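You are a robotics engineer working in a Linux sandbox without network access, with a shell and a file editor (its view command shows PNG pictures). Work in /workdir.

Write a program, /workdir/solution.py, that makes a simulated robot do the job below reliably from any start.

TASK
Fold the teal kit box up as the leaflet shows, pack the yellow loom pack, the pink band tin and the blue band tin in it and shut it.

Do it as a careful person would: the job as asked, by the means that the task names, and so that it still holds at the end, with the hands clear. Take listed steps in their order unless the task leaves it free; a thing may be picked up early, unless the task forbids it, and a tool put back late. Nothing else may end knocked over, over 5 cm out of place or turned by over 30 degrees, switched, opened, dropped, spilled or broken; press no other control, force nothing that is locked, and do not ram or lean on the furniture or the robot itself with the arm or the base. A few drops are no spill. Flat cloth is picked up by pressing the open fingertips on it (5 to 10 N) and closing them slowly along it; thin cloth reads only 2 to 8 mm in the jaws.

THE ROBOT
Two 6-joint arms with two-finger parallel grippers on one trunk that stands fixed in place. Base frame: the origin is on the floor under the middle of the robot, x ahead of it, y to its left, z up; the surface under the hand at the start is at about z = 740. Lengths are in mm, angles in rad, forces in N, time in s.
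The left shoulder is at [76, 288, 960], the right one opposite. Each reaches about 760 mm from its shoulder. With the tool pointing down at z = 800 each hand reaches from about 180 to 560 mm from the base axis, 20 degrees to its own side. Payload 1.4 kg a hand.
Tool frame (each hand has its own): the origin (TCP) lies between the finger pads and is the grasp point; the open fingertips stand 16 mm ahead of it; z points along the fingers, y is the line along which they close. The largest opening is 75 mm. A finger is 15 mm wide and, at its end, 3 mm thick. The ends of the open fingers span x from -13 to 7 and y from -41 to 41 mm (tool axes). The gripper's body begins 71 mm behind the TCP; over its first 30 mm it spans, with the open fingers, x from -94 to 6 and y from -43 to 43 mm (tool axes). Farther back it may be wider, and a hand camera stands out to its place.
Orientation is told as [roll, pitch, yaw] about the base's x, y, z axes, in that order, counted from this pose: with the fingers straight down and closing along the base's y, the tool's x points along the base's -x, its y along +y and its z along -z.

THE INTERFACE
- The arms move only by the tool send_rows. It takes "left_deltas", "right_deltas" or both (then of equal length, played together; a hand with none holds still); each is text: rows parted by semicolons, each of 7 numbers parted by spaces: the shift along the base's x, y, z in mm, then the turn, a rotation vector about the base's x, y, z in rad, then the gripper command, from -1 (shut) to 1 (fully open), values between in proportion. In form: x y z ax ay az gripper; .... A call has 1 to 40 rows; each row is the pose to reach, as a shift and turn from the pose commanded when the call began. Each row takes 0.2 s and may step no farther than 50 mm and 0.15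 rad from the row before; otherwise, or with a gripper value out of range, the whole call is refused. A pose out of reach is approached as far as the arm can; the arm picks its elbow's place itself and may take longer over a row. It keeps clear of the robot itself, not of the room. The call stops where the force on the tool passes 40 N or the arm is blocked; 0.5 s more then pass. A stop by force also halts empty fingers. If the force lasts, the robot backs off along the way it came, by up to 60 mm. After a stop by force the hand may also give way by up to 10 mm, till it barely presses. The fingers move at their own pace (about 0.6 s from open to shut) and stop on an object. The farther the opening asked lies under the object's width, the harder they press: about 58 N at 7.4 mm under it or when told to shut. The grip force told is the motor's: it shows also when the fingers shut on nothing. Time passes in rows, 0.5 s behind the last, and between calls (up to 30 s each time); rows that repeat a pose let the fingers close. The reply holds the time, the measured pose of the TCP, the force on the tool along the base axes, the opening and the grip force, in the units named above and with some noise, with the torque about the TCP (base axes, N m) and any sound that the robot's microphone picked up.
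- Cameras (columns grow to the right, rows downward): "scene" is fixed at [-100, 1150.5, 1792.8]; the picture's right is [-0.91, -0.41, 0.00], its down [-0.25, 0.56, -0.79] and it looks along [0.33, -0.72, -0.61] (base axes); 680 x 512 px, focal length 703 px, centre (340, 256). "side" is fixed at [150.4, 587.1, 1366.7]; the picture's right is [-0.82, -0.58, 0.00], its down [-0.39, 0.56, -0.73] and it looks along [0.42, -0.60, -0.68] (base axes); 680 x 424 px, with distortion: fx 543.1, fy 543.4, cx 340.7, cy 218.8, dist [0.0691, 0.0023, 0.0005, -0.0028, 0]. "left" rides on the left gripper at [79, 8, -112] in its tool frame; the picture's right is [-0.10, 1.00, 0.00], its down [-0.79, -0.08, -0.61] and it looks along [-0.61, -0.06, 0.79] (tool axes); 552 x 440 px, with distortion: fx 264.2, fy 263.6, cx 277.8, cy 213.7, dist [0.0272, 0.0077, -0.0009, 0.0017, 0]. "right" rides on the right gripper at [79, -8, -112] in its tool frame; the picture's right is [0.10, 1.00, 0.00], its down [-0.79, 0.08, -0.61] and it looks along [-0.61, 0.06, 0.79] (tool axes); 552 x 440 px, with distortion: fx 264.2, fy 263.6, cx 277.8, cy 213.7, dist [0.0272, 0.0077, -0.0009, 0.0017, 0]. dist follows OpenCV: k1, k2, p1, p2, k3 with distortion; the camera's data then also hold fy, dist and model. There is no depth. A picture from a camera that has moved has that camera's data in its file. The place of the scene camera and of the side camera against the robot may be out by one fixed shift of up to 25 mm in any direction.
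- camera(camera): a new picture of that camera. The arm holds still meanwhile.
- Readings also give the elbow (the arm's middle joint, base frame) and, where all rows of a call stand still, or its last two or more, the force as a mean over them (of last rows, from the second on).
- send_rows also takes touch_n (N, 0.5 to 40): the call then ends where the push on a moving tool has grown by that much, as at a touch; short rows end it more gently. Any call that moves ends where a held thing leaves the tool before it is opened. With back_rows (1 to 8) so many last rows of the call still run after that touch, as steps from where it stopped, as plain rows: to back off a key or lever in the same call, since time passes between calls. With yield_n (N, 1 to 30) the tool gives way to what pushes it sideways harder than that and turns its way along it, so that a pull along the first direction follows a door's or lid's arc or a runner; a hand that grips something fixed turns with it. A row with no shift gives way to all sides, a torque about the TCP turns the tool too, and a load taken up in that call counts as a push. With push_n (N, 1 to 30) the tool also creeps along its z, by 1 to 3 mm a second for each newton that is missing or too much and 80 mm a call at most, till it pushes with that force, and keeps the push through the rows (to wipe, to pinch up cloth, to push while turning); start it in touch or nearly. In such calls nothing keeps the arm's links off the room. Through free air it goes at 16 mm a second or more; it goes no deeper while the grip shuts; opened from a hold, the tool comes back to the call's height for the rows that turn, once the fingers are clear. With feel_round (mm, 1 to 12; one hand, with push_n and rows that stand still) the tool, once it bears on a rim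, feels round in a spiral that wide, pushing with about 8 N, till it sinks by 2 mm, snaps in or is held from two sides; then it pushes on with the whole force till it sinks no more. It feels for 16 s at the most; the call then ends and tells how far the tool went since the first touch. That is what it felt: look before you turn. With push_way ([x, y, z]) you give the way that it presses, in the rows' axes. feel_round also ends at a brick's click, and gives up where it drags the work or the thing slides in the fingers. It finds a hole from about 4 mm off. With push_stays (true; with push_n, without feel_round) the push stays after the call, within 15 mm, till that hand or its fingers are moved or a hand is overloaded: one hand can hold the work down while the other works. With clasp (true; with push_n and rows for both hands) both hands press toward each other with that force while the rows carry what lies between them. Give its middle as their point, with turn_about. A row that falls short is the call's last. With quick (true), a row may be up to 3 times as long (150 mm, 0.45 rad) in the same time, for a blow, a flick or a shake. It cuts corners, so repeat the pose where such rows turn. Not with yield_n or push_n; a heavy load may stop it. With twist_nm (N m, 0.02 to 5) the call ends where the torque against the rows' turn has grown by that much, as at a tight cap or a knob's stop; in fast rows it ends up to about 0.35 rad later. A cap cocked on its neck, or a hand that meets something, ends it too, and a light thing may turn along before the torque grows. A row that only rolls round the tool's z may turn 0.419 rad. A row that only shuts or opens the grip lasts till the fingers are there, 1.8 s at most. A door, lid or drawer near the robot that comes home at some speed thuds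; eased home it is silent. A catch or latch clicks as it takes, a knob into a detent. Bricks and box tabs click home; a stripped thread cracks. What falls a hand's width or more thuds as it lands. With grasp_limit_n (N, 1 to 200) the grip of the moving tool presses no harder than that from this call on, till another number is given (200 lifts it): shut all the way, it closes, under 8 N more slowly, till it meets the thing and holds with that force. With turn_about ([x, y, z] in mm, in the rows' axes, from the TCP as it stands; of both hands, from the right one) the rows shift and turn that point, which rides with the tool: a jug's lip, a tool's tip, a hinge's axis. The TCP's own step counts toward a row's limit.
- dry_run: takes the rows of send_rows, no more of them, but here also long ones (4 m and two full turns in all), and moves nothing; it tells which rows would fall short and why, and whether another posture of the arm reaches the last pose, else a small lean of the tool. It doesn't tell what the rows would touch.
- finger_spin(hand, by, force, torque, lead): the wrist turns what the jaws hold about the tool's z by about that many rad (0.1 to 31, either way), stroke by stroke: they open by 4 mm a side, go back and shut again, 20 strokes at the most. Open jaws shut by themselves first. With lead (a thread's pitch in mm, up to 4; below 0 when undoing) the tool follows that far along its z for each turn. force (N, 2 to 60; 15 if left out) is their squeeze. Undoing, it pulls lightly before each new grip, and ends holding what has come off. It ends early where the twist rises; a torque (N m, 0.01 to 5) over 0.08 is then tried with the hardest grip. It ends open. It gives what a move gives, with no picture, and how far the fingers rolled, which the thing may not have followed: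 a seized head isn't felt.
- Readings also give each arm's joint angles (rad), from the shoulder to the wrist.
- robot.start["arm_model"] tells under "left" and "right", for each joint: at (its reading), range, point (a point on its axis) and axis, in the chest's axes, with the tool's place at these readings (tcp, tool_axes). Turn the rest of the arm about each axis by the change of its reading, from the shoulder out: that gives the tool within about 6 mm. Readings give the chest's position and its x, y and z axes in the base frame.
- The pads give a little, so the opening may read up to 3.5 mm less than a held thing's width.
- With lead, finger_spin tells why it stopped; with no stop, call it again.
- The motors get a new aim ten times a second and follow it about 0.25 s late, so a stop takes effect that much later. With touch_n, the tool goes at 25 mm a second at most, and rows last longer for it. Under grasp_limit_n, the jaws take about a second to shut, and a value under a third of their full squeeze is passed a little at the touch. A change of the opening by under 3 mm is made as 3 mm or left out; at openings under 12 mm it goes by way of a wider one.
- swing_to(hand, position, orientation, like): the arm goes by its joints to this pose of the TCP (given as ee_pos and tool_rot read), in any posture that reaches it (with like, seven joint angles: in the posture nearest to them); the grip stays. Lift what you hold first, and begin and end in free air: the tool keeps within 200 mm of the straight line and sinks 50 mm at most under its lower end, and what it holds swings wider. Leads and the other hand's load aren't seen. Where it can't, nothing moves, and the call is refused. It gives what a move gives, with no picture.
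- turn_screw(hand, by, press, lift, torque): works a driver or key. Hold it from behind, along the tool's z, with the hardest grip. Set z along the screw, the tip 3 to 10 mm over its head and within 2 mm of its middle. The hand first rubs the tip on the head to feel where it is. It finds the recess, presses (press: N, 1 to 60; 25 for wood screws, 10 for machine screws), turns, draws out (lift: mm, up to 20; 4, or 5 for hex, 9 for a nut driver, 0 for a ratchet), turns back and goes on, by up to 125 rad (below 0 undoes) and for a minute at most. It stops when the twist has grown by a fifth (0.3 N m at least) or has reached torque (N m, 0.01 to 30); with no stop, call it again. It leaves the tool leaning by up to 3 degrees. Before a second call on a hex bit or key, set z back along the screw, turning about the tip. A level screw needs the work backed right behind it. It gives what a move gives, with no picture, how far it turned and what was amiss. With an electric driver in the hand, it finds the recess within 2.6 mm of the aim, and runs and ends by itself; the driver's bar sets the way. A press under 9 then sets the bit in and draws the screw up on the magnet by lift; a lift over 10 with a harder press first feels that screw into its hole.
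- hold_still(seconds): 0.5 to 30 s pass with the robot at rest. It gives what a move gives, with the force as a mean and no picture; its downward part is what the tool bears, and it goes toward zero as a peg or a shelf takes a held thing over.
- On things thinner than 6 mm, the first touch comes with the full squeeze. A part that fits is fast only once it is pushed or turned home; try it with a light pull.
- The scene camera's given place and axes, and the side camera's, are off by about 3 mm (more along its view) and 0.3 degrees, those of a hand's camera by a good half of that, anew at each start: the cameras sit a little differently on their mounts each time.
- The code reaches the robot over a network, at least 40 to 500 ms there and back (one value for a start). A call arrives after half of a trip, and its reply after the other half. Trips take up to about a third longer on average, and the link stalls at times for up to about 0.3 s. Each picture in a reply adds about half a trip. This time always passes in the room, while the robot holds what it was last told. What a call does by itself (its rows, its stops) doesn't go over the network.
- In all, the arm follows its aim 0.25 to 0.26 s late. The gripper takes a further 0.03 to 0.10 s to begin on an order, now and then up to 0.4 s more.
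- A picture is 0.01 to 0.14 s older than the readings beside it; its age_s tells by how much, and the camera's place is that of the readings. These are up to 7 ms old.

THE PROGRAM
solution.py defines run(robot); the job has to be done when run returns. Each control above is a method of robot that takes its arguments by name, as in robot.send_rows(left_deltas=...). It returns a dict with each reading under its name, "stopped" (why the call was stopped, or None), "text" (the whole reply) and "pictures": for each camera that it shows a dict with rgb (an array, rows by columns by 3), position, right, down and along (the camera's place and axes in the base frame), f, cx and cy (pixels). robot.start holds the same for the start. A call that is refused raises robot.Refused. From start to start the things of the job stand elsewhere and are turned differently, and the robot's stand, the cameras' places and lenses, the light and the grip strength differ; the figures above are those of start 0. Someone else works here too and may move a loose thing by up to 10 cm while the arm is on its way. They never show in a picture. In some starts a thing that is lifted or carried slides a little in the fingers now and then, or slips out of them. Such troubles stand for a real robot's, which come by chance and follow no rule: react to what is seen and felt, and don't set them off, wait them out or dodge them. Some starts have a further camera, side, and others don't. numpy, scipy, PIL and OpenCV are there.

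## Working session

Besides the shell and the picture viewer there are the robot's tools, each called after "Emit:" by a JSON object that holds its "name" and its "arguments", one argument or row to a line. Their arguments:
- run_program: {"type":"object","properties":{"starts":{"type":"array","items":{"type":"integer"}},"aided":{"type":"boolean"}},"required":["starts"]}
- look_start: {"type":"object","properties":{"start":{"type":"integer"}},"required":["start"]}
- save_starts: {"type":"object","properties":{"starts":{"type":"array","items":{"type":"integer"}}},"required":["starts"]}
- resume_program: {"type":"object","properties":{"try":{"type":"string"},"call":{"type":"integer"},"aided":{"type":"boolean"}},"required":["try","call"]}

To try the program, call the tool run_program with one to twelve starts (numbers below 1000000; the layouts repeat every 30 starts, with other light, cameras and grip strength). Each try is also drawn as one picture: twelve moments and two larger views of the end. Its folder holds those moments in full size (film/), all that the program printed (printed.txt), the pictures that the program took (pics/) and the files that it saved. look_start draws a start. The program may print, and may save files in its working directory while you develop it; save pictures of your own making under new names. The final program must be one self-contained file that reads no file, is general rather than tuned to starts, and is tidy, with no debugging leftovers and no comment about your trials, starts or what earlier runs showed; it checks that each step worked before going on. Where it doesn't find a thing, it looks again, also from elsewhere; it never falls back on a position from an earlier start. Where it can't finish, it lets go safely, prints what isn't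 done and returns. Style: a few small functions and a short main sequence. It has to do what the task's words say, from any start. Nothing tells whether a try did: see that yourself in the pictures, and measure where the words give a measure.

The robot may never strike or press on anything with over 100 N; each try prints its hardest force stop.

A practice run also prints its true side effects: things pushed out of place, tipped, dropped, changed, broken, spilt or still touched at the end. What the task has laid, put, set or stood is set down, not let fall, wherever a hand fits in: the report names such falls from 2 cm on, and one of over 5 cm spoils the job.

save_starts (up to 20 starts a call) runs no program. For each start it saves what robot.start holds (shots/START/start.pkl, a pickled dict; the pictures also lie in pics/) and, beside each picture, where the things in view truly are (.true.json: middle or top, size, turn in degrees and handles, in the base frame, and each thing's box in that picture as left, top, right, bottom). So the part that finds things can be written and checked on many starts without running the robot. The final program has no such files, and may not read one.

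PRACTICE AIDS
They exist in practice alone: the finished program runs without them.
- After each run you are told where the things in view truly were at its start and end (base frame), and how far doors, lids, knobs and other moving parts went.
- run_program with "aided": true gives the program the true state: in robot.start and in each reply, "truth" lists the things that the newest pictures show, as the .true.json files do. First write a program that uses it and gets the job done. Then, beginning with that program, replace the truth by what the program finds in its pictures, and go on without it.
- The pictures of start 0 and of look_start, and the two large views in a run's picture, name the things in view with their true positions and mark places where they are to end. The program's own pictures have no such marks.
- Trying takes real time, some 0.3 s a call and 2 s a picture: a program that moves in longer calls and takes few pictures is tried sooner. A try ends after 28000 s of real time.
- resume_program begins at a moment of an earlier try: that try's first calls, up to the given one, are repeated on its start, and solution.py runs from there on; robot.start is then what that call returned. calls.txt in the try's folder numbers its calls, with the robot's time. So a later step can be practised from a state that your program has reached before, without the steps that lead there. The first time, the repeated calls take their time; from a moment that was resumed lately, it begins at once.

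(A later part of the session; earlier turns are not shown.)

```bash
cd /workdir && cat src/f_sides.py src/g_lid.py src/h_goods.py src/y_main.py; cat solution.py
```

```text
# ---------------------------------------------------------------- the ears and the side walls

def fold_back_ear(rig, side):
    """Sweeps the ear round against its wall, with the fingertip low so that the wall stays up."""
    sweep = [hand(x, y, z, 0, out, front) for x, y, z, out, front in (
        (175, 100, 60, 35, 20), (114, 100, 14, 42, 18), (117, 58, 12, 42, 18), (114, 36, 11, 42, 20), (103, 20, 10, 40, 30),
        (86, 12, 9, 34, 40), (66, 15, 9, 26, 45), (52, 26, 9, 22, 45), (47, 38, 9, 22, 45))]
    rig.move(side, (hand(185, 0, 70, 45, 35, 15), 0, FREE), *sweep[:2], step=25, wait=0)
    rig.move(side, *sweep[2:-1], (sweep[-1], None, (0, 1, 0)), step=10, wait=2)
    rig.move(side, (hand(47, 12, 14, 0, 22, 45), None, FREE), hand(65, 0, 65, 0, 25, 40), step=15, wait=0)
    rig.folds["back ear", side] = 88


def fold_front_ear(rig, side):
    """Sweeps the ear round against the wall that the other hand holds."""
    sweep = [hand(x, y, z, 70, 36, front) for x, y, z, front in (
        (160, -60, 80, 8), (135, -97, 55, 0), (112, -95, 22, 0), (114, -55, 22, 4), (112, -36, 22, 8), (101, -22, 22, 12),
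        (84, -15, 22, 12), (64, -17, 22, 12), (49, -25, 22, 10), (42, -35, 22, 8))]
    rig.move(side, (sweep[0], 0, FREE), *sweep[1:3], step=25, wait=0)
    rig.move(side, *sweep[3:-1], (sweep[-1], None, (0, -1.5, 0)), step=10, wait=2)
    rig.move(side, (hand(44, -20, 30, 70, 36, 12), None, FREE), hand(70, -15, 75, 70, 36, 12), step=15, wait=0)
    rig.folds["front ear", side] = 88


def roll_side(rig, side):
    """Raises a side flap, rolls it over the ears and pinches the double wall together."""
    def inner(x, z, out, width=0, inward=0, up=0):
        return hand(x, -4, z, 0, out, 31) @ shift(0, -width / 2), width, (-inward, 0, up)

    def outer(x, z, out, width, up=0):
        return hand(x, -4, z, 0, out, 31) @ shift(0, width / 2), width, (0, 0, up)

    def under(wall, top):
        """A point of the inner wall's underside at these angles of the creases."""
        return (85.7 + 50 * cos(wall) + 4.7 * cos(wall + top / 2) + 30 * cos(wall + top),
                0.75 + 50 * sin(wall) + 4.7 * sin(wall + top / 2) + 30 * sin(wall + top))

    grip, rig.heard = rig.aim(-side), ""
    rig.move(side, inner(205, 70, 35), inner(205, 8, 45), step=25, wait=0)
    rig.move(-side, (grip, None, FREE), shift(85, 0, 6) @ ry(5) @ shift(-85) @ grip, step=8)
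    rig.move(side, inner(178, 7, 45), step=10, wait=0)
    rig.move(-side, grip, (grip, None, (0, 0, -15)), step=8)
    rig.move(side, inner(165, 25, 45), inner(*under(30, 18), 45, 0, 0.5, 0.5), inner(*under(50, 28), 42, 0, 1),
             inner(*under(70, 35), 35, 0, 1.3))
    rig.move(side, inner(*under(88, 45), 30, 20, 1.5, -0.5), inner(*under(91, 70), 30, 42, 1, -1.5),
             inner(53, 50, 30, 42, 0.5, -2), inner(55, 35, 20, 36, 0, -2), inner(64, 24, 8, 24, 0, -1.5), step=10)
    rig.move(side, outer(87, 22, -3, 17), outer(87, 22, 4, 12, 0.5), outer(86.5, 22, 12, 0, 0.5), outer(84, 22, 0, 0, -2),
             step=6, wait=2)
    if not 4 < rig.arms[side].opening < 7.5:
        raise Trouble("a side wall did not roll over")
    rig.box = rig.box @ shift(side * (rig.tip(side)[0, 3] - 83.3))
    if rig.box[1, 3] > 185:
        carry(rig, spot(385, 175, 10), side)
    # Leaning the shut fingers inward shears the inner wall down, so that its tabs enter their slots.
    rig.move(side, outer(84, 22, -16, 0, -5), step=6, wait=2)
    rig.move(side, outer(84, 22, -16, 0), outer(76, 22, -16, 26), outer(71, 26, 0, 26), outer(71, 70, 5, 26), step=15, wait=0)
    rig.folds.update({("outer", side): 90, ("top", side): 90, ("inner", side): 90})


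def lock_side(rig, side):
    """Presses on the top of a double wall till its tabs click into the floor; the other hand lets go."""
    def tip(z, force=0):
        return shift(83, 0, z) @ rz(30 if side == RIGHT else 0) @ hand(yaw=90, front=26), 0, (0, 0, -force)

    rig.move(side, tip(80), tip(60), step=20, wait=0)
    rig.move(side, tip(53), tip(53, 14), step=4)
    if "click" not in rig.heard:
        let_go(rig)
    if "click" not in rig.heard:
        # The ear of a back wall that leans holds the top up.
        behind = [hand(175, 100, 60, 0, 35, 20), hand(140, 100, 50, 0, 42, 14), hand(62, 90, 44, 0, 50, 3)]
        rig.move(-side, (behind[0], 0), *behind[1:], step=25, wait=0)
        rig.move(-side, hand(62, 64, 44, 0, 50, 3), (hand(62, 58, 44, 0, 50, 3), None, (0, -3.5, 0)), step=6)
        rig.move(side, tip(53, 5), tip(53, 14), tip(53, 5), tip(53, 24))
        rig.move(-side, (behind[2], None, FREE), *behind[1::-1], step=25, wait=0)
    lift_off(rig, side)
    rig.move(side, hand(*READY), step=30, wait=0)
    if "click" not in rig.heard:
        raise Trouble("the tabs of a side wall did not click")


# ---------------------------------------------------------------- the lid

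def lid_frame(lid):
    """z runs up the lid from its crease, y out of its outer face; at 0 it is upright, at 90 shut."""
    return shift(0, 51, 50.75) @ rx(lid)


def tuck_frame(lid, tuck):
    return lid_frame(lid) @ shift(0, 0, 99.6) @ rx(tuck)


def turn_wing(rig, side):
    """Pinches a straight wing and turns it forward."""
    def held(angle):
        return shift(77.2, 51) @ rz(-angle) @ hand(26, 0, 112, 90, np.interp(angle, (0, 135), (30, 20)))

    rig.move(side, (back(held(0), 70), 45, FREE), held(0), (held(0), 0), step=20, wait=2)
    if not 0.5 < rig.arms[side].opening < 3:
        raise Trouble("a wing is not between the fingers")
    rig.move(side, *map(held, (20, 45, 70, 90, 115, 135, 115, 90, 72)), (held(72), 30), back(held(72), 60))
    rig.folds["wing", side] = 70


def crease_wing(rig, side):
    """Squeezes a wing against the lid, from where it springs back to square."""
    def jaws(x, width, ahead=25):
        return hand(77.2 + x, 51 - ahead + width / 2, 105, 90, 45), width

    rig.move(side, (*jaws(75, 45), FREE), step=25, wait=0)
    rig.move(side, jaws(25, 45), jaws(-22, 45))
    rig.move(side, jaws(-22, 5, 4.5), step=6, wait=2)
    rig.move(side, jaws(-22, 45), jaws(25, 45), jaws(75, 45), wait=0)
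    rig.folds["wing", side] = 92


def fold_tuck(rig):
    """Pinches the tuck flap and turns it while it leads the lid back, where that stays open."""
    def held(lid, tuck):
        return tuck_frame(lid, tuck) @ hand(42, 0, 24, 90, 20)

    rig.move(RIGHT, (shift(110) @ held(0, 28), 70, FREE), held(0, 28), (held(0, 28), 0), step=20, wait=2)
    if not 0.5 < rig.arms[RIGHT].opening < 3:
        raise Trouble("the tuck flap is not between the fingers")
    rig.move(RIGHT, *[held(-90 * share, 28 + 112 * share) for share in np.linspace(0, 1, 8)[1:]])
    rig.move(RIGHT, held(-75, 117), held(-60, 95), held(-45, 72), (held(-45, 72), 30), back(held(-45, 72), 50))
    rig.folds.update({"lid": -44, "tuck": 70})


def shut_lid(rig):
    """Draws the lid forward by its tuck flap, leads that behind the front wall and presses the lid home."""
    turned = hand(yaw=90, out=29)

    def draw(lid, tuck, width=32, lean=20, along=27):
        return shift(*apply(tuck_frame(lid, tuck), (32, 1, along))) @ rx(lean) @ shift(0, width / 2 + 1.5) @ turned, width

    def cradle(lid, tuck, depth=25):
        half = (180 - tuck) / 2
        between = lid_frame(lid) @ shift(32, 0, 99.6) @ rx(-half) @ shift(0, 0, -depth * cos(half))
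        return between @ rx(max(0, 18 - lid + half)) @ turned, 50 * sin(half) + 3 * cos(half)

    def press(lid, width=54, lean=12, force=0):
        return shift(*apply(lid_frame(lid), (32, 1, 73))) @ rx(lean) @ shift(0, -width / 2) @ turned, width, (0, 0, -force)

    start = draw(rig.folds["lid"] - 12, 70)[0]
    rig.move(RIGHT, (shift(140, -70) @ start, 32, FREE), shift(130) @ start, start, step=25, wait=0)
    rig.move(RIGHT, draw(-44, 72), draw(-30, 78), draw(-15, 83), draw(0, 88), draw(10, 95))
    rig.move(RIGHT, draw(18, 105), draw(23, 120), draw(25, 135, 26, 18, 30), cradle(32, 130, 27), step=8, wait=2)
    let_go(rig)
    rig.move(RIGHT, cradle(40, 130), cradle(48, 130), cradle(58, 130), step=10)
    rig.move(RIGHT, cradle(66, 125), cradle(71, 120), step=8)
    rig.move(RIGHT, press(73, 48, 15), press(76), press(84), press(90, force=3), press(90, force=10), step=6)
    rig.move(RIGHT, press(90), press(80), press(60), shift(z=40) @ press(60)[0], wait=0)
    rig.folds.update({"lid": 90, "tuck": 90})


# ---------------------------------------------------------------- the goods

# For each thing: its hue, its least saturation, its length and width, and from where to where up it is coloured.
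GOODS = {"yellow loom pack": (52, 0.5, 70, 34, 0, 20), "pink band tin": (338, 0.2, 42, 42, 13, 19),
         "blue band tin": (220, 0.3, 42, 42, 13, 19)}
# For each thing: its x in the box, the hand's yaw there, and the least and most that it may lean there.
SLOTS = dict(zip(GOODS, ((0, 0, 5, 33), (-46, 90, 22, 32), (46, 90, 4, 12))))
BOARD = 8.0
CORNER = np.array([150.0, -580.0])


def top_view(view, height):
    """Hue, saturation and brightness at a height over the table, a pixel a mm; the table is white."""
    grey = view.rgb[::4, ::4].reshape(-1, 3) + 1
    grey = grey[(grey.min(1) > 0.7 * grey.max(1)) & (grey.mean(1) > np.median(grey))]
    x, y = np.mgrid[:600, :850] + CORNER[:, None, None]
    pixels = view.project(np.dstack([x, y, np.full_like(x, TABLE + height)])).astype(np.float32)
    flat = cv2.remap(view.rgb / np.median(grey, 0), pixels, None, cv2.INTER_LINEAR)
    return cv2.cvtColor(cv2.GaussianBlur(flat, (0, 0), 1), cv2.COLOR_RGB2HSV)


def find_thing(view, name, support=BOARD):
    """The pose of a thing's underside, y along its length, if the picture shows most of its outline."""
    hue, saturation, length, width, low, high = GOODS[name]
    hsv = top_view(view, support + high)
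    off = np.abs((hsv[..., 0] - hue + 180) % 360 - 180)
    mask = np.float32((off < (11 if length > width else 20)) & (hsv[..., 1] > saturation) & (hsv[..., 2] > 0.1))
    blobs, best = cv2.GaussianBlur(mask, (0, 0), 14), (0.6 if length > width else 0.3, None)
    if length > width:
        rim, turns = np.array(symmetric([(width / 2, -length / 2), (width / 2, length / 2)])), range(0, 180, 3)
    else:
        rim, turns = np.array([(cos(angle), sin(angle)) for angle in range(0, 360, 10)]) * width / 2, [0]
    for _ in range(3):
        peak = cv2.minMaxLoc(blobs)[3]
        cv2.circle(blobs, peak, 55, 0, -1)
        around, middle = cv2.getRectSubPix(mask, (201, 201), peak), CORNER + peak[::-1]
        skirt = (view.pose[:2, 3] - middle) * (high - low) / (view.pose[2, 3] - TABLE - support - low)
        for turn in turns:
            top = rim @ rz(turn)[:2, :2].T + 70
            hull = cv2.convexHull(np.int32(np.vstack([top, top + skirt])[:, ::-1] * 8))
            shape = cv2.fillConvexPoly(np.zeros((141, 141), np.float32), hull, 1, shift=3)
            kernel = cv2.GaussianBlur(shape, (0, 0), 2) - cv2.GaussianBlur(shape, (0, 0), 5)
            _, score, _, at = cv2.minMaxLoc(cv2.matchTemplate(around, kernel / (kernel * shape).sum(), cv2.TM_CCORR))
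            if score > best[0]:
                best = score, shift(*(middle + at[::-1] - 30), TABLE + support) @ rz(turn)
    if DEBUG: print(name, round(best[0], 2), end=' ')
    return best[1]


DEBUG = False


def find_goods(rig, *names):
    """Looks over the right of the table, from one place after another, till all of these are seen."""
    found = {}
    for x, y, yaw, front in ((350, -250, 0, 20), (380, -140, 20, 20), (360, -380, -10, 15), (310, -200, 0, 0),
                             (480, -200, 20, 25), (310, -350, 0, 0), (480, -330, 0, 25)):
        rig.move(RIGHT, (inv(rig.box) @ spot(x, y) @ hand(0, 0, 140, yaw, 0, front), 75, FREE), step=35, wait=2)
        view = rig.view(RIGHT)
        seen = {name: find_thing(view, name) for name in names if name not in found}
        found.update({name: place for name, place in seen.items() if place is not None})
        if len(found) == len(names):
            return found
    raise Trouble("not found: the " + " and the ".join(name for name in names if name not in found))


def grip_on(rig, name, place):
    """The hand's pose on a thing: leaning as it will in the box, with the camera clear of the trunk."""
    arm, (length, width) = rig.arms[RIGHT], GOODS[name][2:4]
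    easy = arm.reach(spot(380, -200, -25) @ hand(z=40, front=15), arm.q)
    for lean in sorted(range(-20, 46, 5), key=lambda lean: abs(lean - np.mean(SLOTS[name][2:]))):
        grips = [place @ rz(turn) @ hand(z=4, front=lean) for turn in range(0, 360, 180 if length > width else 15)]
        grips = [grip for grip in grips if apply(grip, [(83, -8, -138), (-44, 0, -250)])[:, 0].min() > 205]
        postures = [(arm.reach(shift(z=62) @ grip, easy, 0.1), arm.reach(grip, easy, 0.1), grip) for grip in grips]
        options = [(norm(q - easy), grip) for above, q, grip in postures if above is not None and q is not None]
        if options:
            return inv(rig.box) @ min(options, key=lambda option: option[0])[1]
    raise Trouble(f"the {name} is out of reach")


def take(rig, name, place):
    """Goes over a thing, looks again from there till it is where it was thought to be, and grips it gently."""
    width = GOODS[name][3]
    for _ in range(4):
        grip = grip_on(rig, name, place)
        rig.move(RIGHT, (shift(z=60) @ grip, width + 28, FREE), step=30, wait=2)
        expected, place = place, find_thing(rig.view(RIGHT), name)
        if place is None:
            place = find_goods(rig, name)[name]
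        elif norm(difference(place, expected)[0]) < 15:
            break
    else:
        raise Trouble(f"the {name} is not seen clearly")
    grip = grip_on(rig, name, place)
    rig.move(RIGHT, shift(z=30) @ grip, grip, step=8)
    if not width - 7 < rig.grasp(RIGHT, 10) < width + 4:
        raise Trouble(f"the {name} is not between the fingers")


def put(rig, name):
    """Carries the held thing in front of the lid's wing into the box and sets it down."""
    x, yaw, least, most = SLOTS[name]
    lean = np.clip(-np.degrees(np.arcsin(rig.aim(RIGHT)[2, 0])), least, most)
    slot = shift(x, 3) @ rz(yaw) @ hand(z=CARD + 3, front=lean)
    over, beside = shift(z=64) @ slot, shift(185 - x, -20, 60) @ slot
    rig.move(RIGHT, shift(z=45) @ rig.aim(RIGHT), wait=0)
    rig.move(RIGHT, beside, shift(0, -15) @ over, over, step=20)
    rig.move(RIGHT, shift(z=6) @ slot, (slot, None, (0, 0, -2)), step=7)
    rig.move(RIGHT, (slot, rig.arms[RIGHT].opening + 14, FREE), slot, slot, shift(z=40) @ slot, shift(0, -15) @ over, beside,
             step=20, wait=0, grasp_limit_n=200)


# ---------------------------------------------------------------- the job

def raise_walls(rig, free):
    x, y = rig.box[:2, 3]
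    home = np.clip(free + 272, 80, 240)
    bring(rig, spot(max(min(x - 8, 325), x - 85), np.clip(y + 20, 0, max(home, 180)), 9))
    start_back_wall(rig, spot(max(385, x - 31), home, 3 + (home - 60) * 0.04))
    start_front_wall(rig)
    fold_back_wall(rig)
    look(rig, LEFT, "front", "back")
    raise_front_wall(rig)


def make_side(rig, side, y):
    hold(rig, -side)
    if side == LEFT:
        carry(rig, spot(390, max(y, 90), 0))
    fold_back_ear(rig, side)
    fold_front_ear(rig, side)
    roll_side(rig, side)
    lock_side(rig, side)


def make_lid(rig, y):
    hold(rig, RIGHT)
    crease_wing(rig, LEFT)
    stand_aside(rig, LEFT)
    hold(rig, LEFT)
    carry(rig, spot(np.interp(y, (90, 120), (375, 355)), y, 4))
    turn_wing(rig, RIGHT)
    crease_wing(rig, RIGHT)
    fold_tuck(rig)


def pack(rig):
    let_go(rig)
    look(rig, RIGHT, "lid")
    places = find_goods(rig, *GOODS)
    for name in GOODS:
        take(rig, name, places[name])
        put(rig, name)


def close(rig):
    hold(rig, LEFT)
    carry(rig, spot(398, rig.box[1, 3], 0))
    shut_lid(rig)
    stand_aside(rig, LEFT, RIGHT)
import sys;sys.path.insert(0,'/workdir/dev')
from h import *
AFTER.update(bring='',start_back_wall='scene',start_front_wall='scene',fold_back_wall='scene',raise_front_wall='scene',fold_front_ear='scene',roll_side='scene',lock_side='scene',crease_wing='scene',fold_tuck='scene',shut_lid='scene')
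def run(robot):
    g=begin(robot)
    survey(g)
    if not FAKE: anchor(g)
    P=find_goods(g,*GOODS);g.free=max(p[1,3] for p in P.values());stand_aside(g,RIGHT)
    raise_walls(g,g.free);y=np.clip(g.free+165,60,120);make_side(g,RIGHT,y);make_side(g,LEFT,y);make_lid(g,y);pack(g);close(g)
```

```bash
cd /workdir && cat dev/h.py dev/fk.py dev/fake.py dev/maps.py dev/pm.py dev/tr.py dev/body.py dev/ed.py; ls; ls runs | tail -8
```

```text
"""development harness: logging, saved states, kinematic fake"""
import pickle,glob,os,sys,atexit,traceback
import lib
from lib import *
import boxm,body,util,kin
SH={'front':'fw','back':'bw','lid':'l','tuck':'tf'}
for s,c in((-1,'l'),(1,'r')): SH.update({(n,s):c+k for n,k in(('front ear','fe'),('back ear','be'),('wing','lw'),('outer','ow'),('top','wt'),('inner','iw'))})
LONG={v:k for k,v in SH.items()}
class Proxy:
    def __init__(s,robot): s.r=robot;s.start=robot.start;s.Refused=robot.Refused;s.n=0;s.truth={};s.A={};s.note(robot.start)
    def note(s,r):
        s.A={}
        for t in r.get('truth') or []:
            s.truth[t['name']]=t
            if 'now' in t: s.A[''.join(w[0] for w in t['name'][13:].split())]=t['now']
    def __getattr__(s,k):
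        def f(**a):
            r=getattr(s.r,k)(**a)
            if k=='dry_run':
                s.n+=1
                if 'fall short' in r['text']: print('   ! dry',r['text'][:250])
                return r
            s.n+=1;s.last=r
            if k=='camera': s.note(r)
            else:
                odd=[l for l in r['text'].split('\n') if l.strip() and not l.startswith(('left_','right_','chest','clock','left joints','right joints','stops so far'))]
                if odd: print('   !',s.n,' / '.join(odd)[:220])
            return r
        return f
def save(g):
    if not FAKE: pickle.dump(({k:v for k,v in vars(g).items() if k!='robot'},g.robot.n,g.robot.truth),open(f'st{g.robot.n}.pkl','wb'))
FAKE=bool(os.environ.get('FAKE'))
WATCH={}
class Dev(Rig):
    def together(g,*a,**k):
        save(g);Rig.together(g,*a,**k);save(g)
        f=sys._getframe(1)
        while 'a_core' in f.f_code.co_filename: f=f.f_back
        if not FAKE and f.f_code.co_name in WATCH:
            for s in a[0]: say(g,s,f'{f.f_code.co_name}:{f.f_lineno}')
            if WATCH[f.f_code.co_name]: see(g,*[list(a[0])[0] if c=='own' else c for c in WATCH[f.f_code.co_name].split()])
    def view(g,c):
        save(g);v=Rig.view(g,c);save(g)
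        if not FAKE and c in NAME: pickle.dump((v.pose,g.box,g.folds,g.robot.last.get('truth'),g.robot.last['pictures']),open(f'v{g.robot.n}.pkl','wb'))
        return v
def load(state):
    return pickle.load(open(glob.glob(f'/workdir/runs/{state[0]:03d}*'+(f'start{state[2]}' if len(state)>2 else ''))[0]+f'/st{state[1]}.pkl','rb'))
def begin(robot,state=None):
    p=Proxy(robot)
    if state: g=Dev.__new__(Dev);d,p.n,p.truth=load(state);vars(g).update(d);g.robot=p
    else: g=Dev(p)
    if FAKE: robot.attach(g,state)
    return g
def felt(g,s):
    a=g.arms[s];e=(a.solve(a.command,a.q)[0]-a.q)*a.STIFFNESS-a.drift*a.FRICTION;SG=np.array([.4,.6,.7,.06,.06,.05])
    return g.box[:3,:3].T@np.linalg.lstsq(a.levers(a.q)/SG[:,None],e/SG,rcond=None)[0]*(s,1,1)
def say(g,s,msg=''):
    if not FAKE: print(f'[{g.robot.n}]',msg,NAME[s][0],'aim',g.aim(s)[:3,3],'at',g.tip(s)[:3,3],'F',felt(g,s),'w',g.arms[s].opening)
def true_box(g):
    B=util.boxT(g.robot.truth['teal kit box']);B[2,3]-=1;return B
def anchor(g): g.world=g.box@inv(true_box(g))
def report(g,only=None):
    if FAKE: return
    T=inv(g.box)@getattr(g,'world',np.eye(4))@true_box(g)
    print(f'[{g.robot.n}] box',T[:3,3].round(),round(heading(T)),'tilt',g.robot.truth['teal kit box']['tilt'],' '.join(f'{k}={v:.0f}' for k,v in sorted(g.robot.A.items()) if abs(v)>2.5 and (only is None or k in only.split())))
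def see(g,*cs,only=None):
    A={}
    if FAKE: return
    for c in cs or ('side',): g.view(c);A.update(g.robot.A)
    g.robot.A=A;report(g,only)
class Fake:
    class Refused(Exception): pass
    def __init__(s,n):
        s.start=util.start(n);s.n=n;s.t=0;s.start['truth']=list(util.truth(n).values());s.g=None
        s.mount={k:inv(kin.read(s.start,k))@View(s.start['pictures'][k]).pose for k in NAME.values()}
        s.K={k:kin.Kin(s.start['arm_model'][k]) for k in NAME.values()};s.worst={}
    def attach(s,g,state):
        s.g=g;s.T={a.name:a.command for a in g.arms.values()};s.q={a.name:a.q for a in g.arms.values()};s.w={a.name:a.width for a in g.arms.values()}
        lib.Arm.lag=lambda *a:0;lib.Arm.learn=lambda a,*b:a.sightings.append(0)
        for a in g.arms.values(): s.T[a.name]=a.command=a.planned=a.chain(a.goal)[0];s.q[a.name]=a.goal
    def out(s):
        o=dict(stopped=None,text='clock '+os.environ.get('CLICK','click'))
        for h in NAME.values():
            j=np.zeros(7);j[kin.JI]=s.q[h]
            o.update({h+'_ee_pos':s.T[h][:3,3],h+'_tool_rot':Rotation.from_matrix(s.T[h][:3,:3]@kin.R0).as_euler('xyz'),h+'_joint angles':j,h+'_grip_width':max(s.w[h],5.7 if any(f.name=='roll_side' for f in traceback.extract_stack()) else 1.2)})
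        return o
    def send_rows(s,**k):
        g=s.g;R={h:np.array([r.split() for r in k[h+'_deltas'].split(';')],float) for h in NAME.values() if h+'_deltas' in k};C=dict(s.T);m=[999]*4;hit={}
        for i in range(len(next(iter(R.values())))):
            s.t+=.2
            for h in R:
                r=R[h][i];T=pose(r[3:6])@C[h];T[:3,3]=C[h][:3,3]+r[:3];a=g.arms[LEFT if h=='left' else RIGHT]
                assert steps(T,s.T[h],50,.15)==1 and abs(r[6])<=1
                s.T[h]=T;s.q[h]=a.solve(T,s.q[h])[0];s.w[h]=(r[6]+1)*37.5;m[3]=min(m[3],np.degrees(s.K[h].margin(s.q[h]).min()))
                if os.environ.get('HIT'):
                    for kk,d in boxm.near(inv(g.box)@a.tcp(s.q[h]),s.w[h],-a.side,{SH[n]:v for n,v in g.folds.items()},('floor',)).items():
                        if kk[1][0]!='f' or os.environ['HIT']=='2': hit[(h[0],)+kk]=min(hit.get((h[0],)+kk,99),d)
            S=[body.spheres(s.K[a.name],s.q[a.name]+a.error[:6],s.w[a.name],-a.side) for a in g.arms.values()]
            m[:3]=np.minimum(m[:3],[body.gap(*S),min(map(body.beam,S)),min((a[22:,2]-a[22:,3]).min() for a in S)-740])
        s.t+=.7;f=sys._getframe()
        while f and not(f.f_code.co_filename.endswith('.py') and ('/src/' in f.f_code.co_filename and 'a_core' not in f.f_code.co_filename or 'solution' in f.f_code.co_filename or '/tmp/' in f.f_code.co_filename)): f=f.f_back
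        where=f'{f.f_code.co_name}:{f.f_lineno}'
        bad=' '.join(f'{n}{v:.0f}' for n,v,l in zip(('arms','beam','table','joint'),m,(25,33,8,4)) if v<l)+''.join(f" {'/'.join(k)}:{d:.0f}" for k,d in hit.items())
        k_=where+'lr'[list(R)[0]=='right']
        if bad and bad not in s.worst.get(k_,''): s.worst[k_]=(s.worst.get(k_,'')+' '+bad).strip()
        return s.out()
    def camera(s,camera):
        g=s.g;p=dict(s.start['pictures'][camera]);v=View(p)
        if camera in s.T:
            a=g.arms[LEFT if camera=='left' else RIGHT];T=s.T[camera]@s.mount[camera];p.update(position=T[:3,3],right=T[:3,0],down=T[:3,1],along=T[:3,2]);v.pose=a.camera(s.q[camera],s.mount[camera])
        im=np.full(p['rgb'].shape,200,np.uint8);at=v.project(placed(g.box@panel_frames(g.folds),OWNER,SAMPLES[:,0]))
        for i in range(len(PANELS)): cv2.fillPoly(im,[np.int32(at[OWNER==i]*8)],(30,110,115),shift=3)
        p['rgb']=cv2.GaussianBlur(im,(0,0),.7);return dict(pictures={camera:p},text='')
    def hold_still(s,seconds): return s.out()
    def dry_run(s,**k): return dict(text='')
def loc(g,s,*loose):
    n=look(g,s,*[LONG[k] for k in loose])
    if not FAKE: print('locate',n,{k:round(g.folds[LONG[k]]) for k in loose});report(g)
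def ymin(g):
    return np.clip(max(t['centre'][1] for k,t in g.robot.truth.items() if k.endswith(('tin','pack')) and not k.startswith('goal'))+272,80,240)
AFTER={}
def _wrap(n):
    f=getattr(lib,n)
    def w(g,*a,**k):
        if not FAKE and n in AFTER: print(f'[{g.robot.n}] >',n,*[x for x in a if isinstance(x,(int,str))])
        r=f(g,*a,**k)
        if not FAKE and n=='look': print('   look',a,r,{SH[x]:round(g.folds[x]) for x in a[1:]},end=' ');report(g)
        if not FAKE and AFTER.get(n): see(g,*AFTER[n].split())
        if not FAKE: save(g)
        return r
    setattr(lib,n,w);globals()[n]=w
for _n,_f in list(vars(lib).items()):
    if type(_f).__name__=='function' and _f.__code__.co_varnames[:1]==('rig',) and _n not in ('seen_from','grip_on'): _wrap(_n)
if FAKE:
    _truth={}
    def _find(v,k,support=8): t=_truth[k];return shift(*t['centre'][:2],748)@rz(t['yaw']+90)
    lib.find_thing=_find
    lib.Rig.grasp=lambda g,s,f:(g.move(s,(g.aim(s),36)),36)[1]
    _init=Fake.__init__
    def _i(s,n): _init(s,n);_truth.update(util.truth(n))
    Fake.__init__=_i
"""python3 dev/fk.py 0,1,2 : kinematic check of solution.py"""
import os,sys,runpy,traceback;os.environ['FAKE']='1';sys.path.insert(0,'/workdir/dev')
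from h import *
os.makedirs('/tmp/fk',exist_ok=True);os.chdir('/tmp/fk')
for n in (range(30) if sys.argv[1]=='all' else eval('['+sys.argv[1]+']')):
    r=Fake(n)
    try: runpy.run_path(sys.argv[2] if len(sys.argv)>2 else '/workdir/solution.py')['run'](r);e='ok'
    except Trouble as x: e='FAIL '+str(x)+' '+' '.join(f'{t.name}:{t.lineno}' for t in traceback.extract_tb(x.__traceback__) if ('/src/' in t.filename and 'a_core' not in t.filename) or 'solution' in t.filename)
    print(n,e,round(r.t),'s',*[f'| {k} {v}' for k,v in r.worst.items()],flush=True)
"""python3 dev/fake.py START [run call]: kinematic check of solution.py"""
import sys,os,pickle,glob;sys.path.insert(0,'/workdir/dev')
from kin import *
import body,util
H=('left','right')
class Fake:
    fake=True
    class Refused(Exception): pass
    def __init__(s,n,st=None):
        S=util.start(n);s.K={h:Kin(S['arm_model'][h]) for h in H};s.T={h:read(S,h) for h in H};s.q={h:s.K[h].at for h in H};s.w={h:75 for h in H};s.n=0;s.t=0
        s.q0={};s.truth=list(util.truth(n).values());s.dq={h:np.zeros(6) for h in H}
        if st:
            s.T=dict(st['cmd']);s.n=st['n'];s.truth=[st['tb']];s.w={h:(st['g'][h]+1)*37.5 for h in H};s.dq=st['dq']
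            s.q={h:s.K[h].ik(s.T[h],st.get('qq',s.q)[h])[0] for h in H};s.first=True;s.q0=st['qq']
        s.start={**S,**s.out()}
    def out(s):
        o=dict(stopped=None,text='clock',truth=s.truth,clock=s.t)
        for h in H:
            j=np.zeros(7);j[JI]=s.q[h]
            o.update({h+'_ee_pos':s.T[h][:3,3],h+'_tool_rot':Rot.from_matrix(s.T[h][:3,:3]@R0).as_euler('xyz'),h+'_joint angles':j,h+'_wrist_force':np.zeros(3),h+'_ft_torque':np.zeros(3),h+'_grip_width':s.w[h],h+'_finger_force':0})
        return o
    def send_rows(s,**k):
        R={h:np.array([r.split() for r in k[h+'_deltas'].split(';')],float) for h in H if h+'_deltas' in k};C=dict(s.T);s.n+=1;m=[999,999,999]
        for i in range(len(next(iter(R.values())))):
            s.t+=.2
            for h in R:
                r=R[h][i];T=mk(rv(r[3:6])@C[h][:3,:3],C[h][:3,3]+r[:3])
                assert np.linalg.norm(T[:3,3]-s.T[h][:3,3])<50 and np.linalg.norm(lg(T[:3,:3]@s.T[h][:3,:3].T))<.15,('step',s.n,i)
                s.T[h]=T;s.q0.pop(h,0);s.q[h]=s.K[h].ik(T,s.q[h])[0];s.w[h]=(r[6]+1)*37.5
            S=[body.spheres(s.K[h],s.q0.get(h,s.q[h])+s.dq[h],s.w[h],d) for h,d in zip(H,(1,-1))]
            m=np.minimum(m,[body.gap(*S),min(map(body.beam,S)),min((a[22:,2]-a[22:,3]).min() for a in S)-740])
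        s.t+=.7
        if (m<[25,18,8]).any(): print(f'   #{s.n} arms {m[0]:.0f} beam {m[1]:.0f} table {m[2]:.0f}')
        return s.out()
    def camera(s,camera): s.n+=1;return dict(truth=s.truth,pictures={camera:None})
    def hold_still(s,seconds): s.n+=1;return s.out()
if __name__=='__main__':
    import runpy
    st=pickle.load(open(glob.glob(f'/workdir/runs/{int(sys.argv[2]):03d}*')[0]+f'/st{sys.argv[3]}.pkl','rb')) if len(sys.argv)>2 else None
    os.makedirs('/tmp/fk',exist_ok=True);os.chdir('/tmp/fk');r=Fake(int(sys.argv[1]),st)
    runpy.run_path('/workdir/solution.py')['run'](r);print('ok',r.n,'calls',round(r.t),'s')
"""reach maps: maps(fn) records the keys of fn(rig) and tries them at many box poses"""
import os,sys;os.environ['FAKE']='1';sys.path.insert(0,'/workdir/dev')
from h import *
S=util.start(19);K={s:kin.Kin(S['arm_model'][NAME[s]]) for s in NAME}
class Rec(Rig):
    def __init__(g):
        g.arms={s:Arm(s,S) for s in NAME};g.box=spot(375,100);g.folds={'lid':-44};g.heard='click';g.keys={s:[] for s in NAME};g.last={s:hand(250,0,150,30,5,15) for s in NAME}
        for a in g.arms.values(): a.opening=1.2
    def aim(g,s): return g.last[s]
    tip=aim
    def together(g,keys,*a,**k):
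        f=sys._getframe()
        while 'a_core' in f.f_code.co_filename or f.f_code.co_name=='together': f=f.f_back
        for s,ks in keys.items():
            for key in ks:
                T=key[0] if isinstance(key,tuple) else key
                if not np.allclose(T,g.last[s],atol=.02) and (not g.keys[s] or steps(T,g.keys[s][-1][0],12,.1)>1): g.keys[s].append((T,f.f_lineno))
                g.last[s]=T
    def settle(g,*a,**k): pass
ARM={s:Arm(s,S) for s in NAME}
def fast(s,T):
    """analytic posture"""
    a=ARM[s];q=a.q;A=a.tip()
    for k in (1,2,3): q,m=a.solve(blend(A,T,k/3)@inv(TIP),q)
    return q,m
def margin(s,B,keys):
    a=ARM[s];best=(99,'',0);bm=999;q=None
    for T,ln in keys:
        G=B@mirrored(s,T)
        q,m=fast(s,G) if q is None else a.solve(G@inv(TIP),q)
        if m>1: q,m=fast(s,G)
        if m>1: return -99,'x',ln,0
        g=np.degrees(np.minimum(q-a.range[:,0],a.range[:,1]-q));bm=min(bm,body.beam(body.spheres(K[s],q,40,-s)))
        if g.min()<best[0]: best=(g.min(),str(g.argmin()+1),ln)
    return *best,bm
def cell(r): return '%4.0f(%s:%-3d)%s'%(*r[:3],'b%-3.0f'%r[3] if r[3]<30 and r[1]!='x' else '    ')
def keymap(name,s,keys,xs=(375,),ys=(0,80,160,240),yaws=(-15,0,15,30)):
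    keys=[k if isinstance(k,tuple) else (k,i) for i,k in enumerate(keys)]
    print(name,NAME[s],'yaws',yaws)
    for x in xs:
        for y in ys: print(f'  {x} {y:4d}',*[cell(margin(s,spot(x,y,a),keys)) for a in yaws])
def maps(fn,sides=(LEFT,RIGHT),name='',**k):
    g=Rec()
    try: fn(g)
    except Trouble: pass
    for s in sides:
        if g.keys[s]: keymap(name or fn.__name__,s,g.keys[s],**k)
"""python3 dev/pm.py run:start:call ... : the picture of that camera call (or the next one); run:start:fN a film frame"""
import sys,os;sys.path.insert(0,'/workdir/dev')
from util import *
ims=[]
for a in sys.argv[1:]:
    r,s,n=a.split(':');d=glob.glob(f'/workdir/runs/{r}_start{s}')[0]
    if n[0]=='f':
        im=cv2.imread(sorted(glob.glob(d+'/film/*.png'))[int(n[1:])])[:,:,::-1];ims.append(cv2.resize(im,(int(340*im.shape[1]/im.shape[0]),340),interpolation=cv2.INTER_AREA));continue
    fs=[f for f in sorted(glob.glob(d+'/pics/*.png'),key=lambda f:int(f.split('/')[-1].split('_')[0])) if not f.split('/')[-1].startswith('000')]
    calls=[int(l.split()[0].rstrip(':.')) for l in open(d+'/calls.txt') if 'camera' in l]
    calls=calls[-len(fs):];fs=fs[-len(calls):]
    i=[i for i,c in enumerate(calls) if c>=int(n)];i=i[0] if i else -1;f=fs[i];p=loadpic(f);im=p['rgb']
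    if p['f']<300: im=im[::-1,::-1][100:].copy()
    else:
        c=proj(p,camT(p),np.array(eval(os.environ.get('C','[390,130,790.]'))));dd=np.linalg.norm(p['position']-[345,20,770]);r_=int(p['f']/dd*float(os.environ.get('R',290)))
        im=cv2.resize(cv2.getRectSubPix(im,(2*r_,int(2*r_*340/552)),tuple(map(float,c))),(552,340),interpolation=cv2.INTER_CUBIC)
    cv2.putText(im,f'{s} {calls[i]}',(3,14),0,.5,(255,255,0),1);ims.append(im)
montage(ims,min(3,len(ims)),'/workdir/pics/a.png',float(os.environ.get('F',.75)))
"""python3 dev/tr.py run start from to : aims and tips in the box frame"""
import os,sys;os.environ['FAKE']='1';sys.path.insert(0,'/workdir/dev')
from h import *
run,st,a,b=map(int,sys.argv[1:5]);last={}
for n in range(a,b+1):
    try: d,_,tr=load((run,n,st))
    except FileNotFoundError: continue
    g=Dev.__new__(Dev);vars(g).update(d)
    for s in NAME:
        k=g.arms[s].command.tobytes()
        if last.get(s)!=k: print(n,NAME[s][0],'aim',g.aim(s)[:3,3],'at',g.tip(s)[:3,3],'F',felt(g,s),'w',g.arms[s].opening)
        last[s]=k
import numpy as np,cv2
from kin import *
from util import proj,camT
from scipy.spatial import ConvexHull
def boxp(x,y,z): return np.array([[a,b,c] for a in x for b in y for c in z],float)
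def cyl(a,b,r,n=10):
    a,b=np.array(a,float),np.array(b,float);d=(b-a)/np.linalg.norm(b-a);u=np.cross(d,[.3,.5,.8]);u/=np.linalg.norm(u);v=np.cross(d,u)
    c=r*(np.cos(t:=np.arange(n)*2*np.pi/n)[:,None]*u+np.sin(t)[:,None]*v);return np.vstack([a+c,b+c])
def hand(w,side):
    out={}
    for s in(1,-1):
        F=np.vstack([boxp((-5,6),(0,3),(16,)),boxp((-45,6),(0,22),(-60,)),boxp((-45,6),(0,22),(-71,))]);F[:,1]=(F[:,1]+w/2)*s;out['f%d'%s]=F
    out['palm']=boxp((-94,6),(-43,43),(-71,-101))
    out['motor']=cyl((-44,0,-100),(-44,0,-150),33)
    out['rod']=cyl((-15,0,-112),(80,8*side,-116),7)
    out['cam']=boxp((68,96),(8*side-12,8*side+12),(-128,-104))
    return out
def draw(im,p,C,parts,col):
    for V in parts:
        uv=proj(p,C,V).astype(np.float32);cv2.polylines(im,[(cv2.convexHull(uv)*16).astype(np.int32)],True,col,1,cv2.LINE_AA,4)
def tf(T,V): return V@T[:3,:3].T+T[:3,3]
def line(a,b,r,n): return np.c_[np.linspace(a,b,n),np.linspace(*(r if np.ndim(r) else (r,r)),n)]
def spheres(K,q,w,side):
    T,A,P=K.fk(q,True);S=[]
    for s in(1,-1):
        S+=[line((0,s*(w/2+1.5),13),(-5,s*(w/2+10),-62),(4,11),6),line((-8,s*(w/2+3),0),(-38,s*(w/2+10),-62),(5,11),5)]
    S+=[line((x,-30,-86),(x,30,-86),15,4) for x in(-9,-32,-56,-79)]
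    S+=[line((-44,0,-115),(-44,0,-175),33,3),line((-10,0,-135),(78,8*side,-125),8,6),[[83,8*side,-122,18]]]
    S=np.vstack(S);S[:,:3]=tf(T,S[:,:3]);c=tf(T,np.array([-44,0,-166.]))
    return np.vstack([S,line(c+A[4]*40,c+A[4]*72,36,2),line(P[3]-A[3]*15,P[3]+A[3]*15,38,2),line(P[3],P[2],33,7),line(P[2],P[1],35,7)])
def gap(a,b): return (np.linalg.norm(a[:,None,:3]-b[None,:,:3],axis=2)-a[:,3:]-b[:,3]).min()
def beam(a,x=150,z0=850,z1=900,which=False):
    a=a[:-4];d=np.hypot(np.maximum(a[:,0]-x,0),np.maximum(np.maximum(z0-a[:,2],a[:,2]-z1),0))-a[:,3];d[41:48]+=20
    if which: return d.min(),d.argmin()
    return d.min()
def sub(p,a,b,n=None):
    p=p if '/' in p else '/workdir/src/'+p+'.py';s=open(p).read();assert a in s,(p,a);open(p,'w').write(s.replace(a,b))
dev
pics
runs
shots
solution.py
src
start0
097_start2
098_start2
099_start2
100_start2
101_start0
101_start20
101_start21
101_start5
```

View /workdir/start0/pics/000_scene.png

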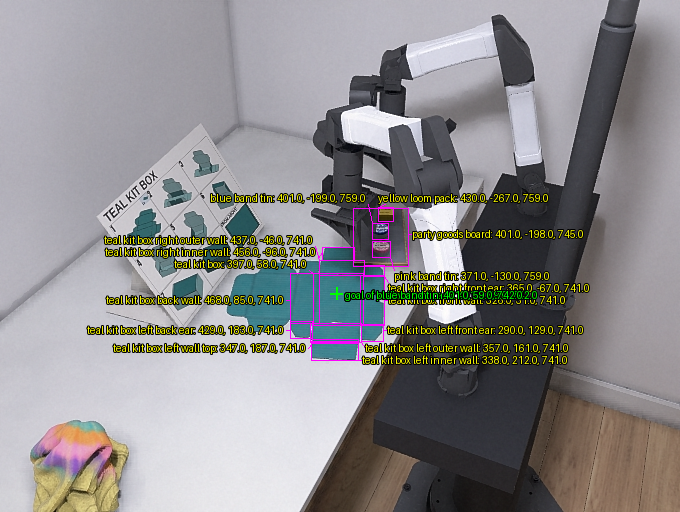

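```bash
cd /workdir && for s in 0 5 20 21; do echo "== $s"; cat runs/101_start$s/printed.txt | cut -c1-220; done; ls runs/101_start0 | head -30 | tr '\n' ' '; cat dev/util.py
```

```text
== 0
[59] > bring
   look (-1,) 363 {} [70] box [-0. -1.  0.] 0 tilt 0 
   look (-1,) 344 {} [81] box [-1. -0.  0.] 0 tilt 0 
[81] > start_back_wall
[126] box [10. -7.  0.] 3 tilt 0 bw=32 llw=47
[126] > start_front_wall
[185] box [ 9. -5.  0.] 2 tilt 0 bw=28 fw=20 lfe=46
[185] > fold_back_wall
[210] box [ 9. -6.  0.] 2 tilt 0 lbe=-24 llw=37 rbe=-24
   look (-1, 'front', 'back') 299 {'fw': -12, 'bw': 92} [213] box [-2. -0.  0.] 0 tilt 0 lbe=-24 llw=37 rbe=-24
[213] > raise_front_wall
Traceback (most recent call last):
  File "solution.py", line 9, in run
    raise_walls(g,g.free);y=np.clip(g.free+165,60,120);make_side(g,RIGHT,y);make_side(g,LEFT,y);make_lid(g,y);pack(g);close(g)
    ~~~~~~~~~~~^^^^^^^^^^
  File "/workdir/dev/h.py", line 126, in w
    r=f(g,*a,**k)
  File "/workdir/src/y_main.py", line 13, in raise_walls
    raise_front_wall(rig)
    ~~~~~~~~~~~~~~~~^^^^^
  File "/workdir/dev/h.py", line 126, in w
    r=f(g,*a,**k)
  File "/workdir/src/e_walls.py", line 111, in raise_front_wall
    clamp(rig, LEFT, hand(50, -51, 33, 90, 38))
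    ~~~~~^^^^^^^^^^^^^^^^^^^^^^^^^^^^^^^^^^^^^^
  File "/workdir/dev/h.py", line 126, in w
    r=f(g,*a,**k)
  File "/workdir/src/d_hands.py", line 66, in clamp
    raise Trouble("the front wall is not between the fingers")
lib.Trouble: the front wall is not between the fingers
== 5
[62] > bring
   look (-1,) 329 {} [73] box [ 1. -0.  0.] 0 tilt 0 
[73] > start_back_wall
[118] box [-1. -3.  0.] 1 tilt 0 bw=34 llw=49
[118] > start_front_wall
[153] box [-1. -2.  0.] 1 tilt 0 bw=29 fw=21 lfe=45
[153] > fold_back_wall
[178] box [-1. -2.  0.] 1 tilt 0 lbe=-36 llw=39 rbe=-36
   look (-1, 'front', 'back') 296 {'fw': 16, 'bw': 97} [181] box [-1.  0.  0.] 0 tilt 0 lfe=22 llw=39 rbe=-36
[181] > raise_front_wall
[196] box [-65.  24.   0.] 2 tilt 0 bw=95 fw=85 lfe=22 llw=55 rbe=-36 rfe=-6
[202] > fold_front_ear 1
[209] box [-64.  23.   0.] 2 tilt 0 bw=95 fw=85 lfe=22 llw=55 rfe=-16
[209] > roll_side 1
   ! 213 the left forearm leant on something, up to 4 N
Traceback (most recent call last):
  File "solution.py", line 9, in run
    raise_walls(g,g.free);y=np.clip(g.free+165,60,120);make_side(g,RIGHT,y);make_side(g,LEFT,y);make_lid(g,y);pack(g);close(g)
                                                       ~~~~~~~~~^^^^^^^^^^^
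  File "/workdir/dev/h.py", line 126, in w
    r=f(g,*a,**k)
  File "/workdir/src/y_main.py", line 22, in make_side
    roll_side(rig, side)
    ~~~~~~~~~^^^^^^^^^^^
  File "/workdir/dev/h.py", line 126, in w
    r=f(g,*a,**k)
  File "/workdir/src/f_sides.py", line 52, in roll_side
    raise Trouble("a side wall did not roll over")
lib.Trouble: a side wall did not roll over
== 20
[68] > bring
   look (-1,) 374 {} [79] box [-0. -0.  0.] 0 tilt 0 
   look (-1,) 409 {} [90] box [-1. -1.  0.] 0 tilt 0 
   look (-1,) 404 {} [101] box [ 0. -1.  0.] 0 tilt 0 
[101] > start_back_wall
[146] box [ 2. -3.  0.] 1 tilt 0 bw=36 llw=46
[146] > start_front_wall
[229] box [ 8. -3.  0.] 2 tilt 0 bw=34 fw=20 lfe=43
[229] > fold_back_wall
[256] box [ 8. -5.  0.] 2 tilt 0 lbe=-23 llw=38 rbe=-23
   look (-1, 'front', 'back') 261 {'fw': 11, 'bw': 94} [259] box [ -4. -20.   0.] -16 tilt 0 lbe=-23 llw=38 rbe=-23
[259] > raise_front_wall
Traceback (most recent call last):
  File "solution.py", line 9, in run
    raise_walls(g,g.free);y=np.clip(g.free+165,60,120);make_side(g,RIGHT,y);make_side(g,LEFT,y);make_lid(g,y);pack(g);close(g)
    ~~~~~~~~~~~^^^^^^^^^^
  File "/workdir/dev/h.py", line 126, in w
    r=f(g,*a,**k)
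  File "/workdir/src/y_main.py", line 13, in raise_walls
    raise_front_wall(rig)
    ~~~~~~~~~~~~~~~~^^^^^
  File "/workdir/dev/h.py", line 126, in w
    r=f(g,*a,**k)
  File "/workdir/src/e_walls.py", line 111, in raise_front_wall
    clamp(rig, LEFT, hand(50, -51, 33, 90, 38))
    ~~~~~^^^^^^^^^^^^^^^^^^^^^^^^^^^^^^^^^^^^^^
  File "/workdir/dev/h.py", line 126, in w
    r=f(g,*a,**k)
  File "/workdir/src/d_hands.py", line 66, in clamp
    raise Trouble("the front wall is not between the fingers")
lib.Trouble: the front wall is not between the fingers
== 21
[59] > bring
   look (-1,) 399 {} [70] box [-0. -1.  0.] 0 tilt 0 
[70] > start_back_wall
[115] box [-0. -7.  0.] 1 tilt 0 bw=32 llw=47
[115] > start_front_wall
[150] box [ 1. -7.  0.] 1 tilt 0 bw=28 fw=21 lfe=46
[150] > fold_back_wall
[173] box [-0. -7.  0.] 1 tilt 0 lbe=-25 llw=36 rbe=-25
   look (-1, 'front', 'back') 334 {'fw': 17, 'bw': 96} [176] box [-1. -1.  0.] 0 tilt 0 lbe=-25 llw=36 rbe=-25
[176] > raise_front_wall
[191] box [-10.  13.   0.] -3 tilt 0 bw=84 fw=85 lfe=34 rbe=-25 rfe=-17
[197] > fold_front_ear 1
[204] box [-10.  13.   0.] -2 tilt 0 bw=83 fw=86 lfe=34 rbe=3 rfe=81
[204] > roll_side 1
Traceback (most recent call last):
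  File "solution.py", line 9, in run
    raise_walls(g,g.free);y=np.clip(g.free+165,60,120);make_side(g,RIGHT,y);make_side(g,LEFT,y);make_lid(g,y);pack(g);close(g)
                                                       ~~~~~~~~~^^^^^^^^^^^
  File "/workdir/dev/h.py", line 126, in w
    r=f(g,*a,**k)
  File "/workdir/src/y_main.py", line 22, in make_side
    roll_side(rig, side)
    ~~~~~~~~~^^^^^^^^^^^
  File "/workdir/dev/h.py", line 126, in w
    r=f(g,*a,**k)
  File "/workdir/src/f_sides.py", line 52, in roll_side
    raise Trouble("a side wall did not roll over")
lib.Trouble: a side wall did not roll over
calls.txt film film.png pics printed.txt solution.py st0.pkl st10.pkl st101.pkl st103.pkl st105.pkl st107.pkl st109.pkl st11.pkl st111.pkl st113.pkl st115.pkl st117.pkl st119.pkl st121.pkl st123.pkl st125.pkl st126.pkl st128.pkl st13.pkl st130.pkl st132.pkl st134.pkl st136.pkl st138.pkl import json,glob,pickle,numpy as np,cv2
from scipy.spatial.transform import Rotation as Rot
def loadpic(path):
    p=json.load(open(path[:-4]+'.json')); p={k:(np.array(v) if isinstance(v,list) else v) for k,v in p.items()}
    p['rgb']=cv2.imread(path)[:,:,::-1].copy(); return p
def truth(s):
    T={}
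    for f in sorted(glob.glob(f'/workdir/shots/{s}/pics/*.true.json')):
        for t in json.load(open(f))['things']: T[t['name']]=t
    return T
def start(s): return pickle.load(open(f'/workdir/shots/{s}/start.pkl','rb'))
def Kd(p): return np.array([[p['f'],0,p['cx']],[0,p.get('fy',p['f']),p['cy']],[0,0,1.]]),np.array(p.get('dist',[0,0,0,0,0]),float)
def camT(p):
    T=np.eye(4);M=np.array([p['right'],p['down'],p['along']]).T
    U,_,V=np.linalg.svd(M);T[:3,:3]=U@V;T[:3,3]=p['position'];return T
def proj(p,Tcam,P):
    q=(np.asarray(P,float)-Tcam[:3,3])@Tcam[:3,:3]
    x=q[...,0]/q[...,2];y=q[...,1]/q[...,2];K,d=Kd(p);r=x*x+y*y;k=1+d[0]*r+d[1]*r*r+d[4]*r**3
    return np.stack([K[0,0]*(x*k+2*d[2]*x*y+d[3]*(r+2*x*x))+K[0,2],K[1,1]*(y*k+d[2]*(r+2*y*y)+2*d[3]*x*y)+K[1,2]],-1)
def boxT(t):
    T=np.eye(4);T[:3,:3]=Rot.from_euler('z',t['yaw'],degrees=True).as_matrix();T[:3,3]=t['centre'];return T
def rect(p,Tcam,x0,x1,y0,y1,s,z=0.75):
    X,Y=np.meshgrid(np.arange(x0,x1,1/s),np.arange(y1,y0,-1/s))
    uv=proj(p,Tcam,np.stack([X,Y,X*0+z],-1)).astype(np.float32)
    return cv2.remap(p['rgb'],uv[...,0],uv[...,1],cv2.INTER_CUBIC)
def montage(ims,n,path,f=1):
    h=max(i.shape[0] for i in ims);w=max(i.shape[1] for i in ims)
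    ims=[np.pad(i,((0,h-i.shape[0]),(0,w-i.shape[1]),(0,0))) for i in ims]
    while len(ims)%n: ims.append(ims[0]*0)
    M=np.vstack([np.hstack(ims[i:i+n]) for i in range(0,len(ims),n)])
    if f!=1: M=cv2.resize(M,None,fx=f,fy=f,interpolation=cv2.INTER_AREA if f<1 else cv2.INTER_CUBIC)
    cv2.imwrite(path,M[:,:,::-1])
```

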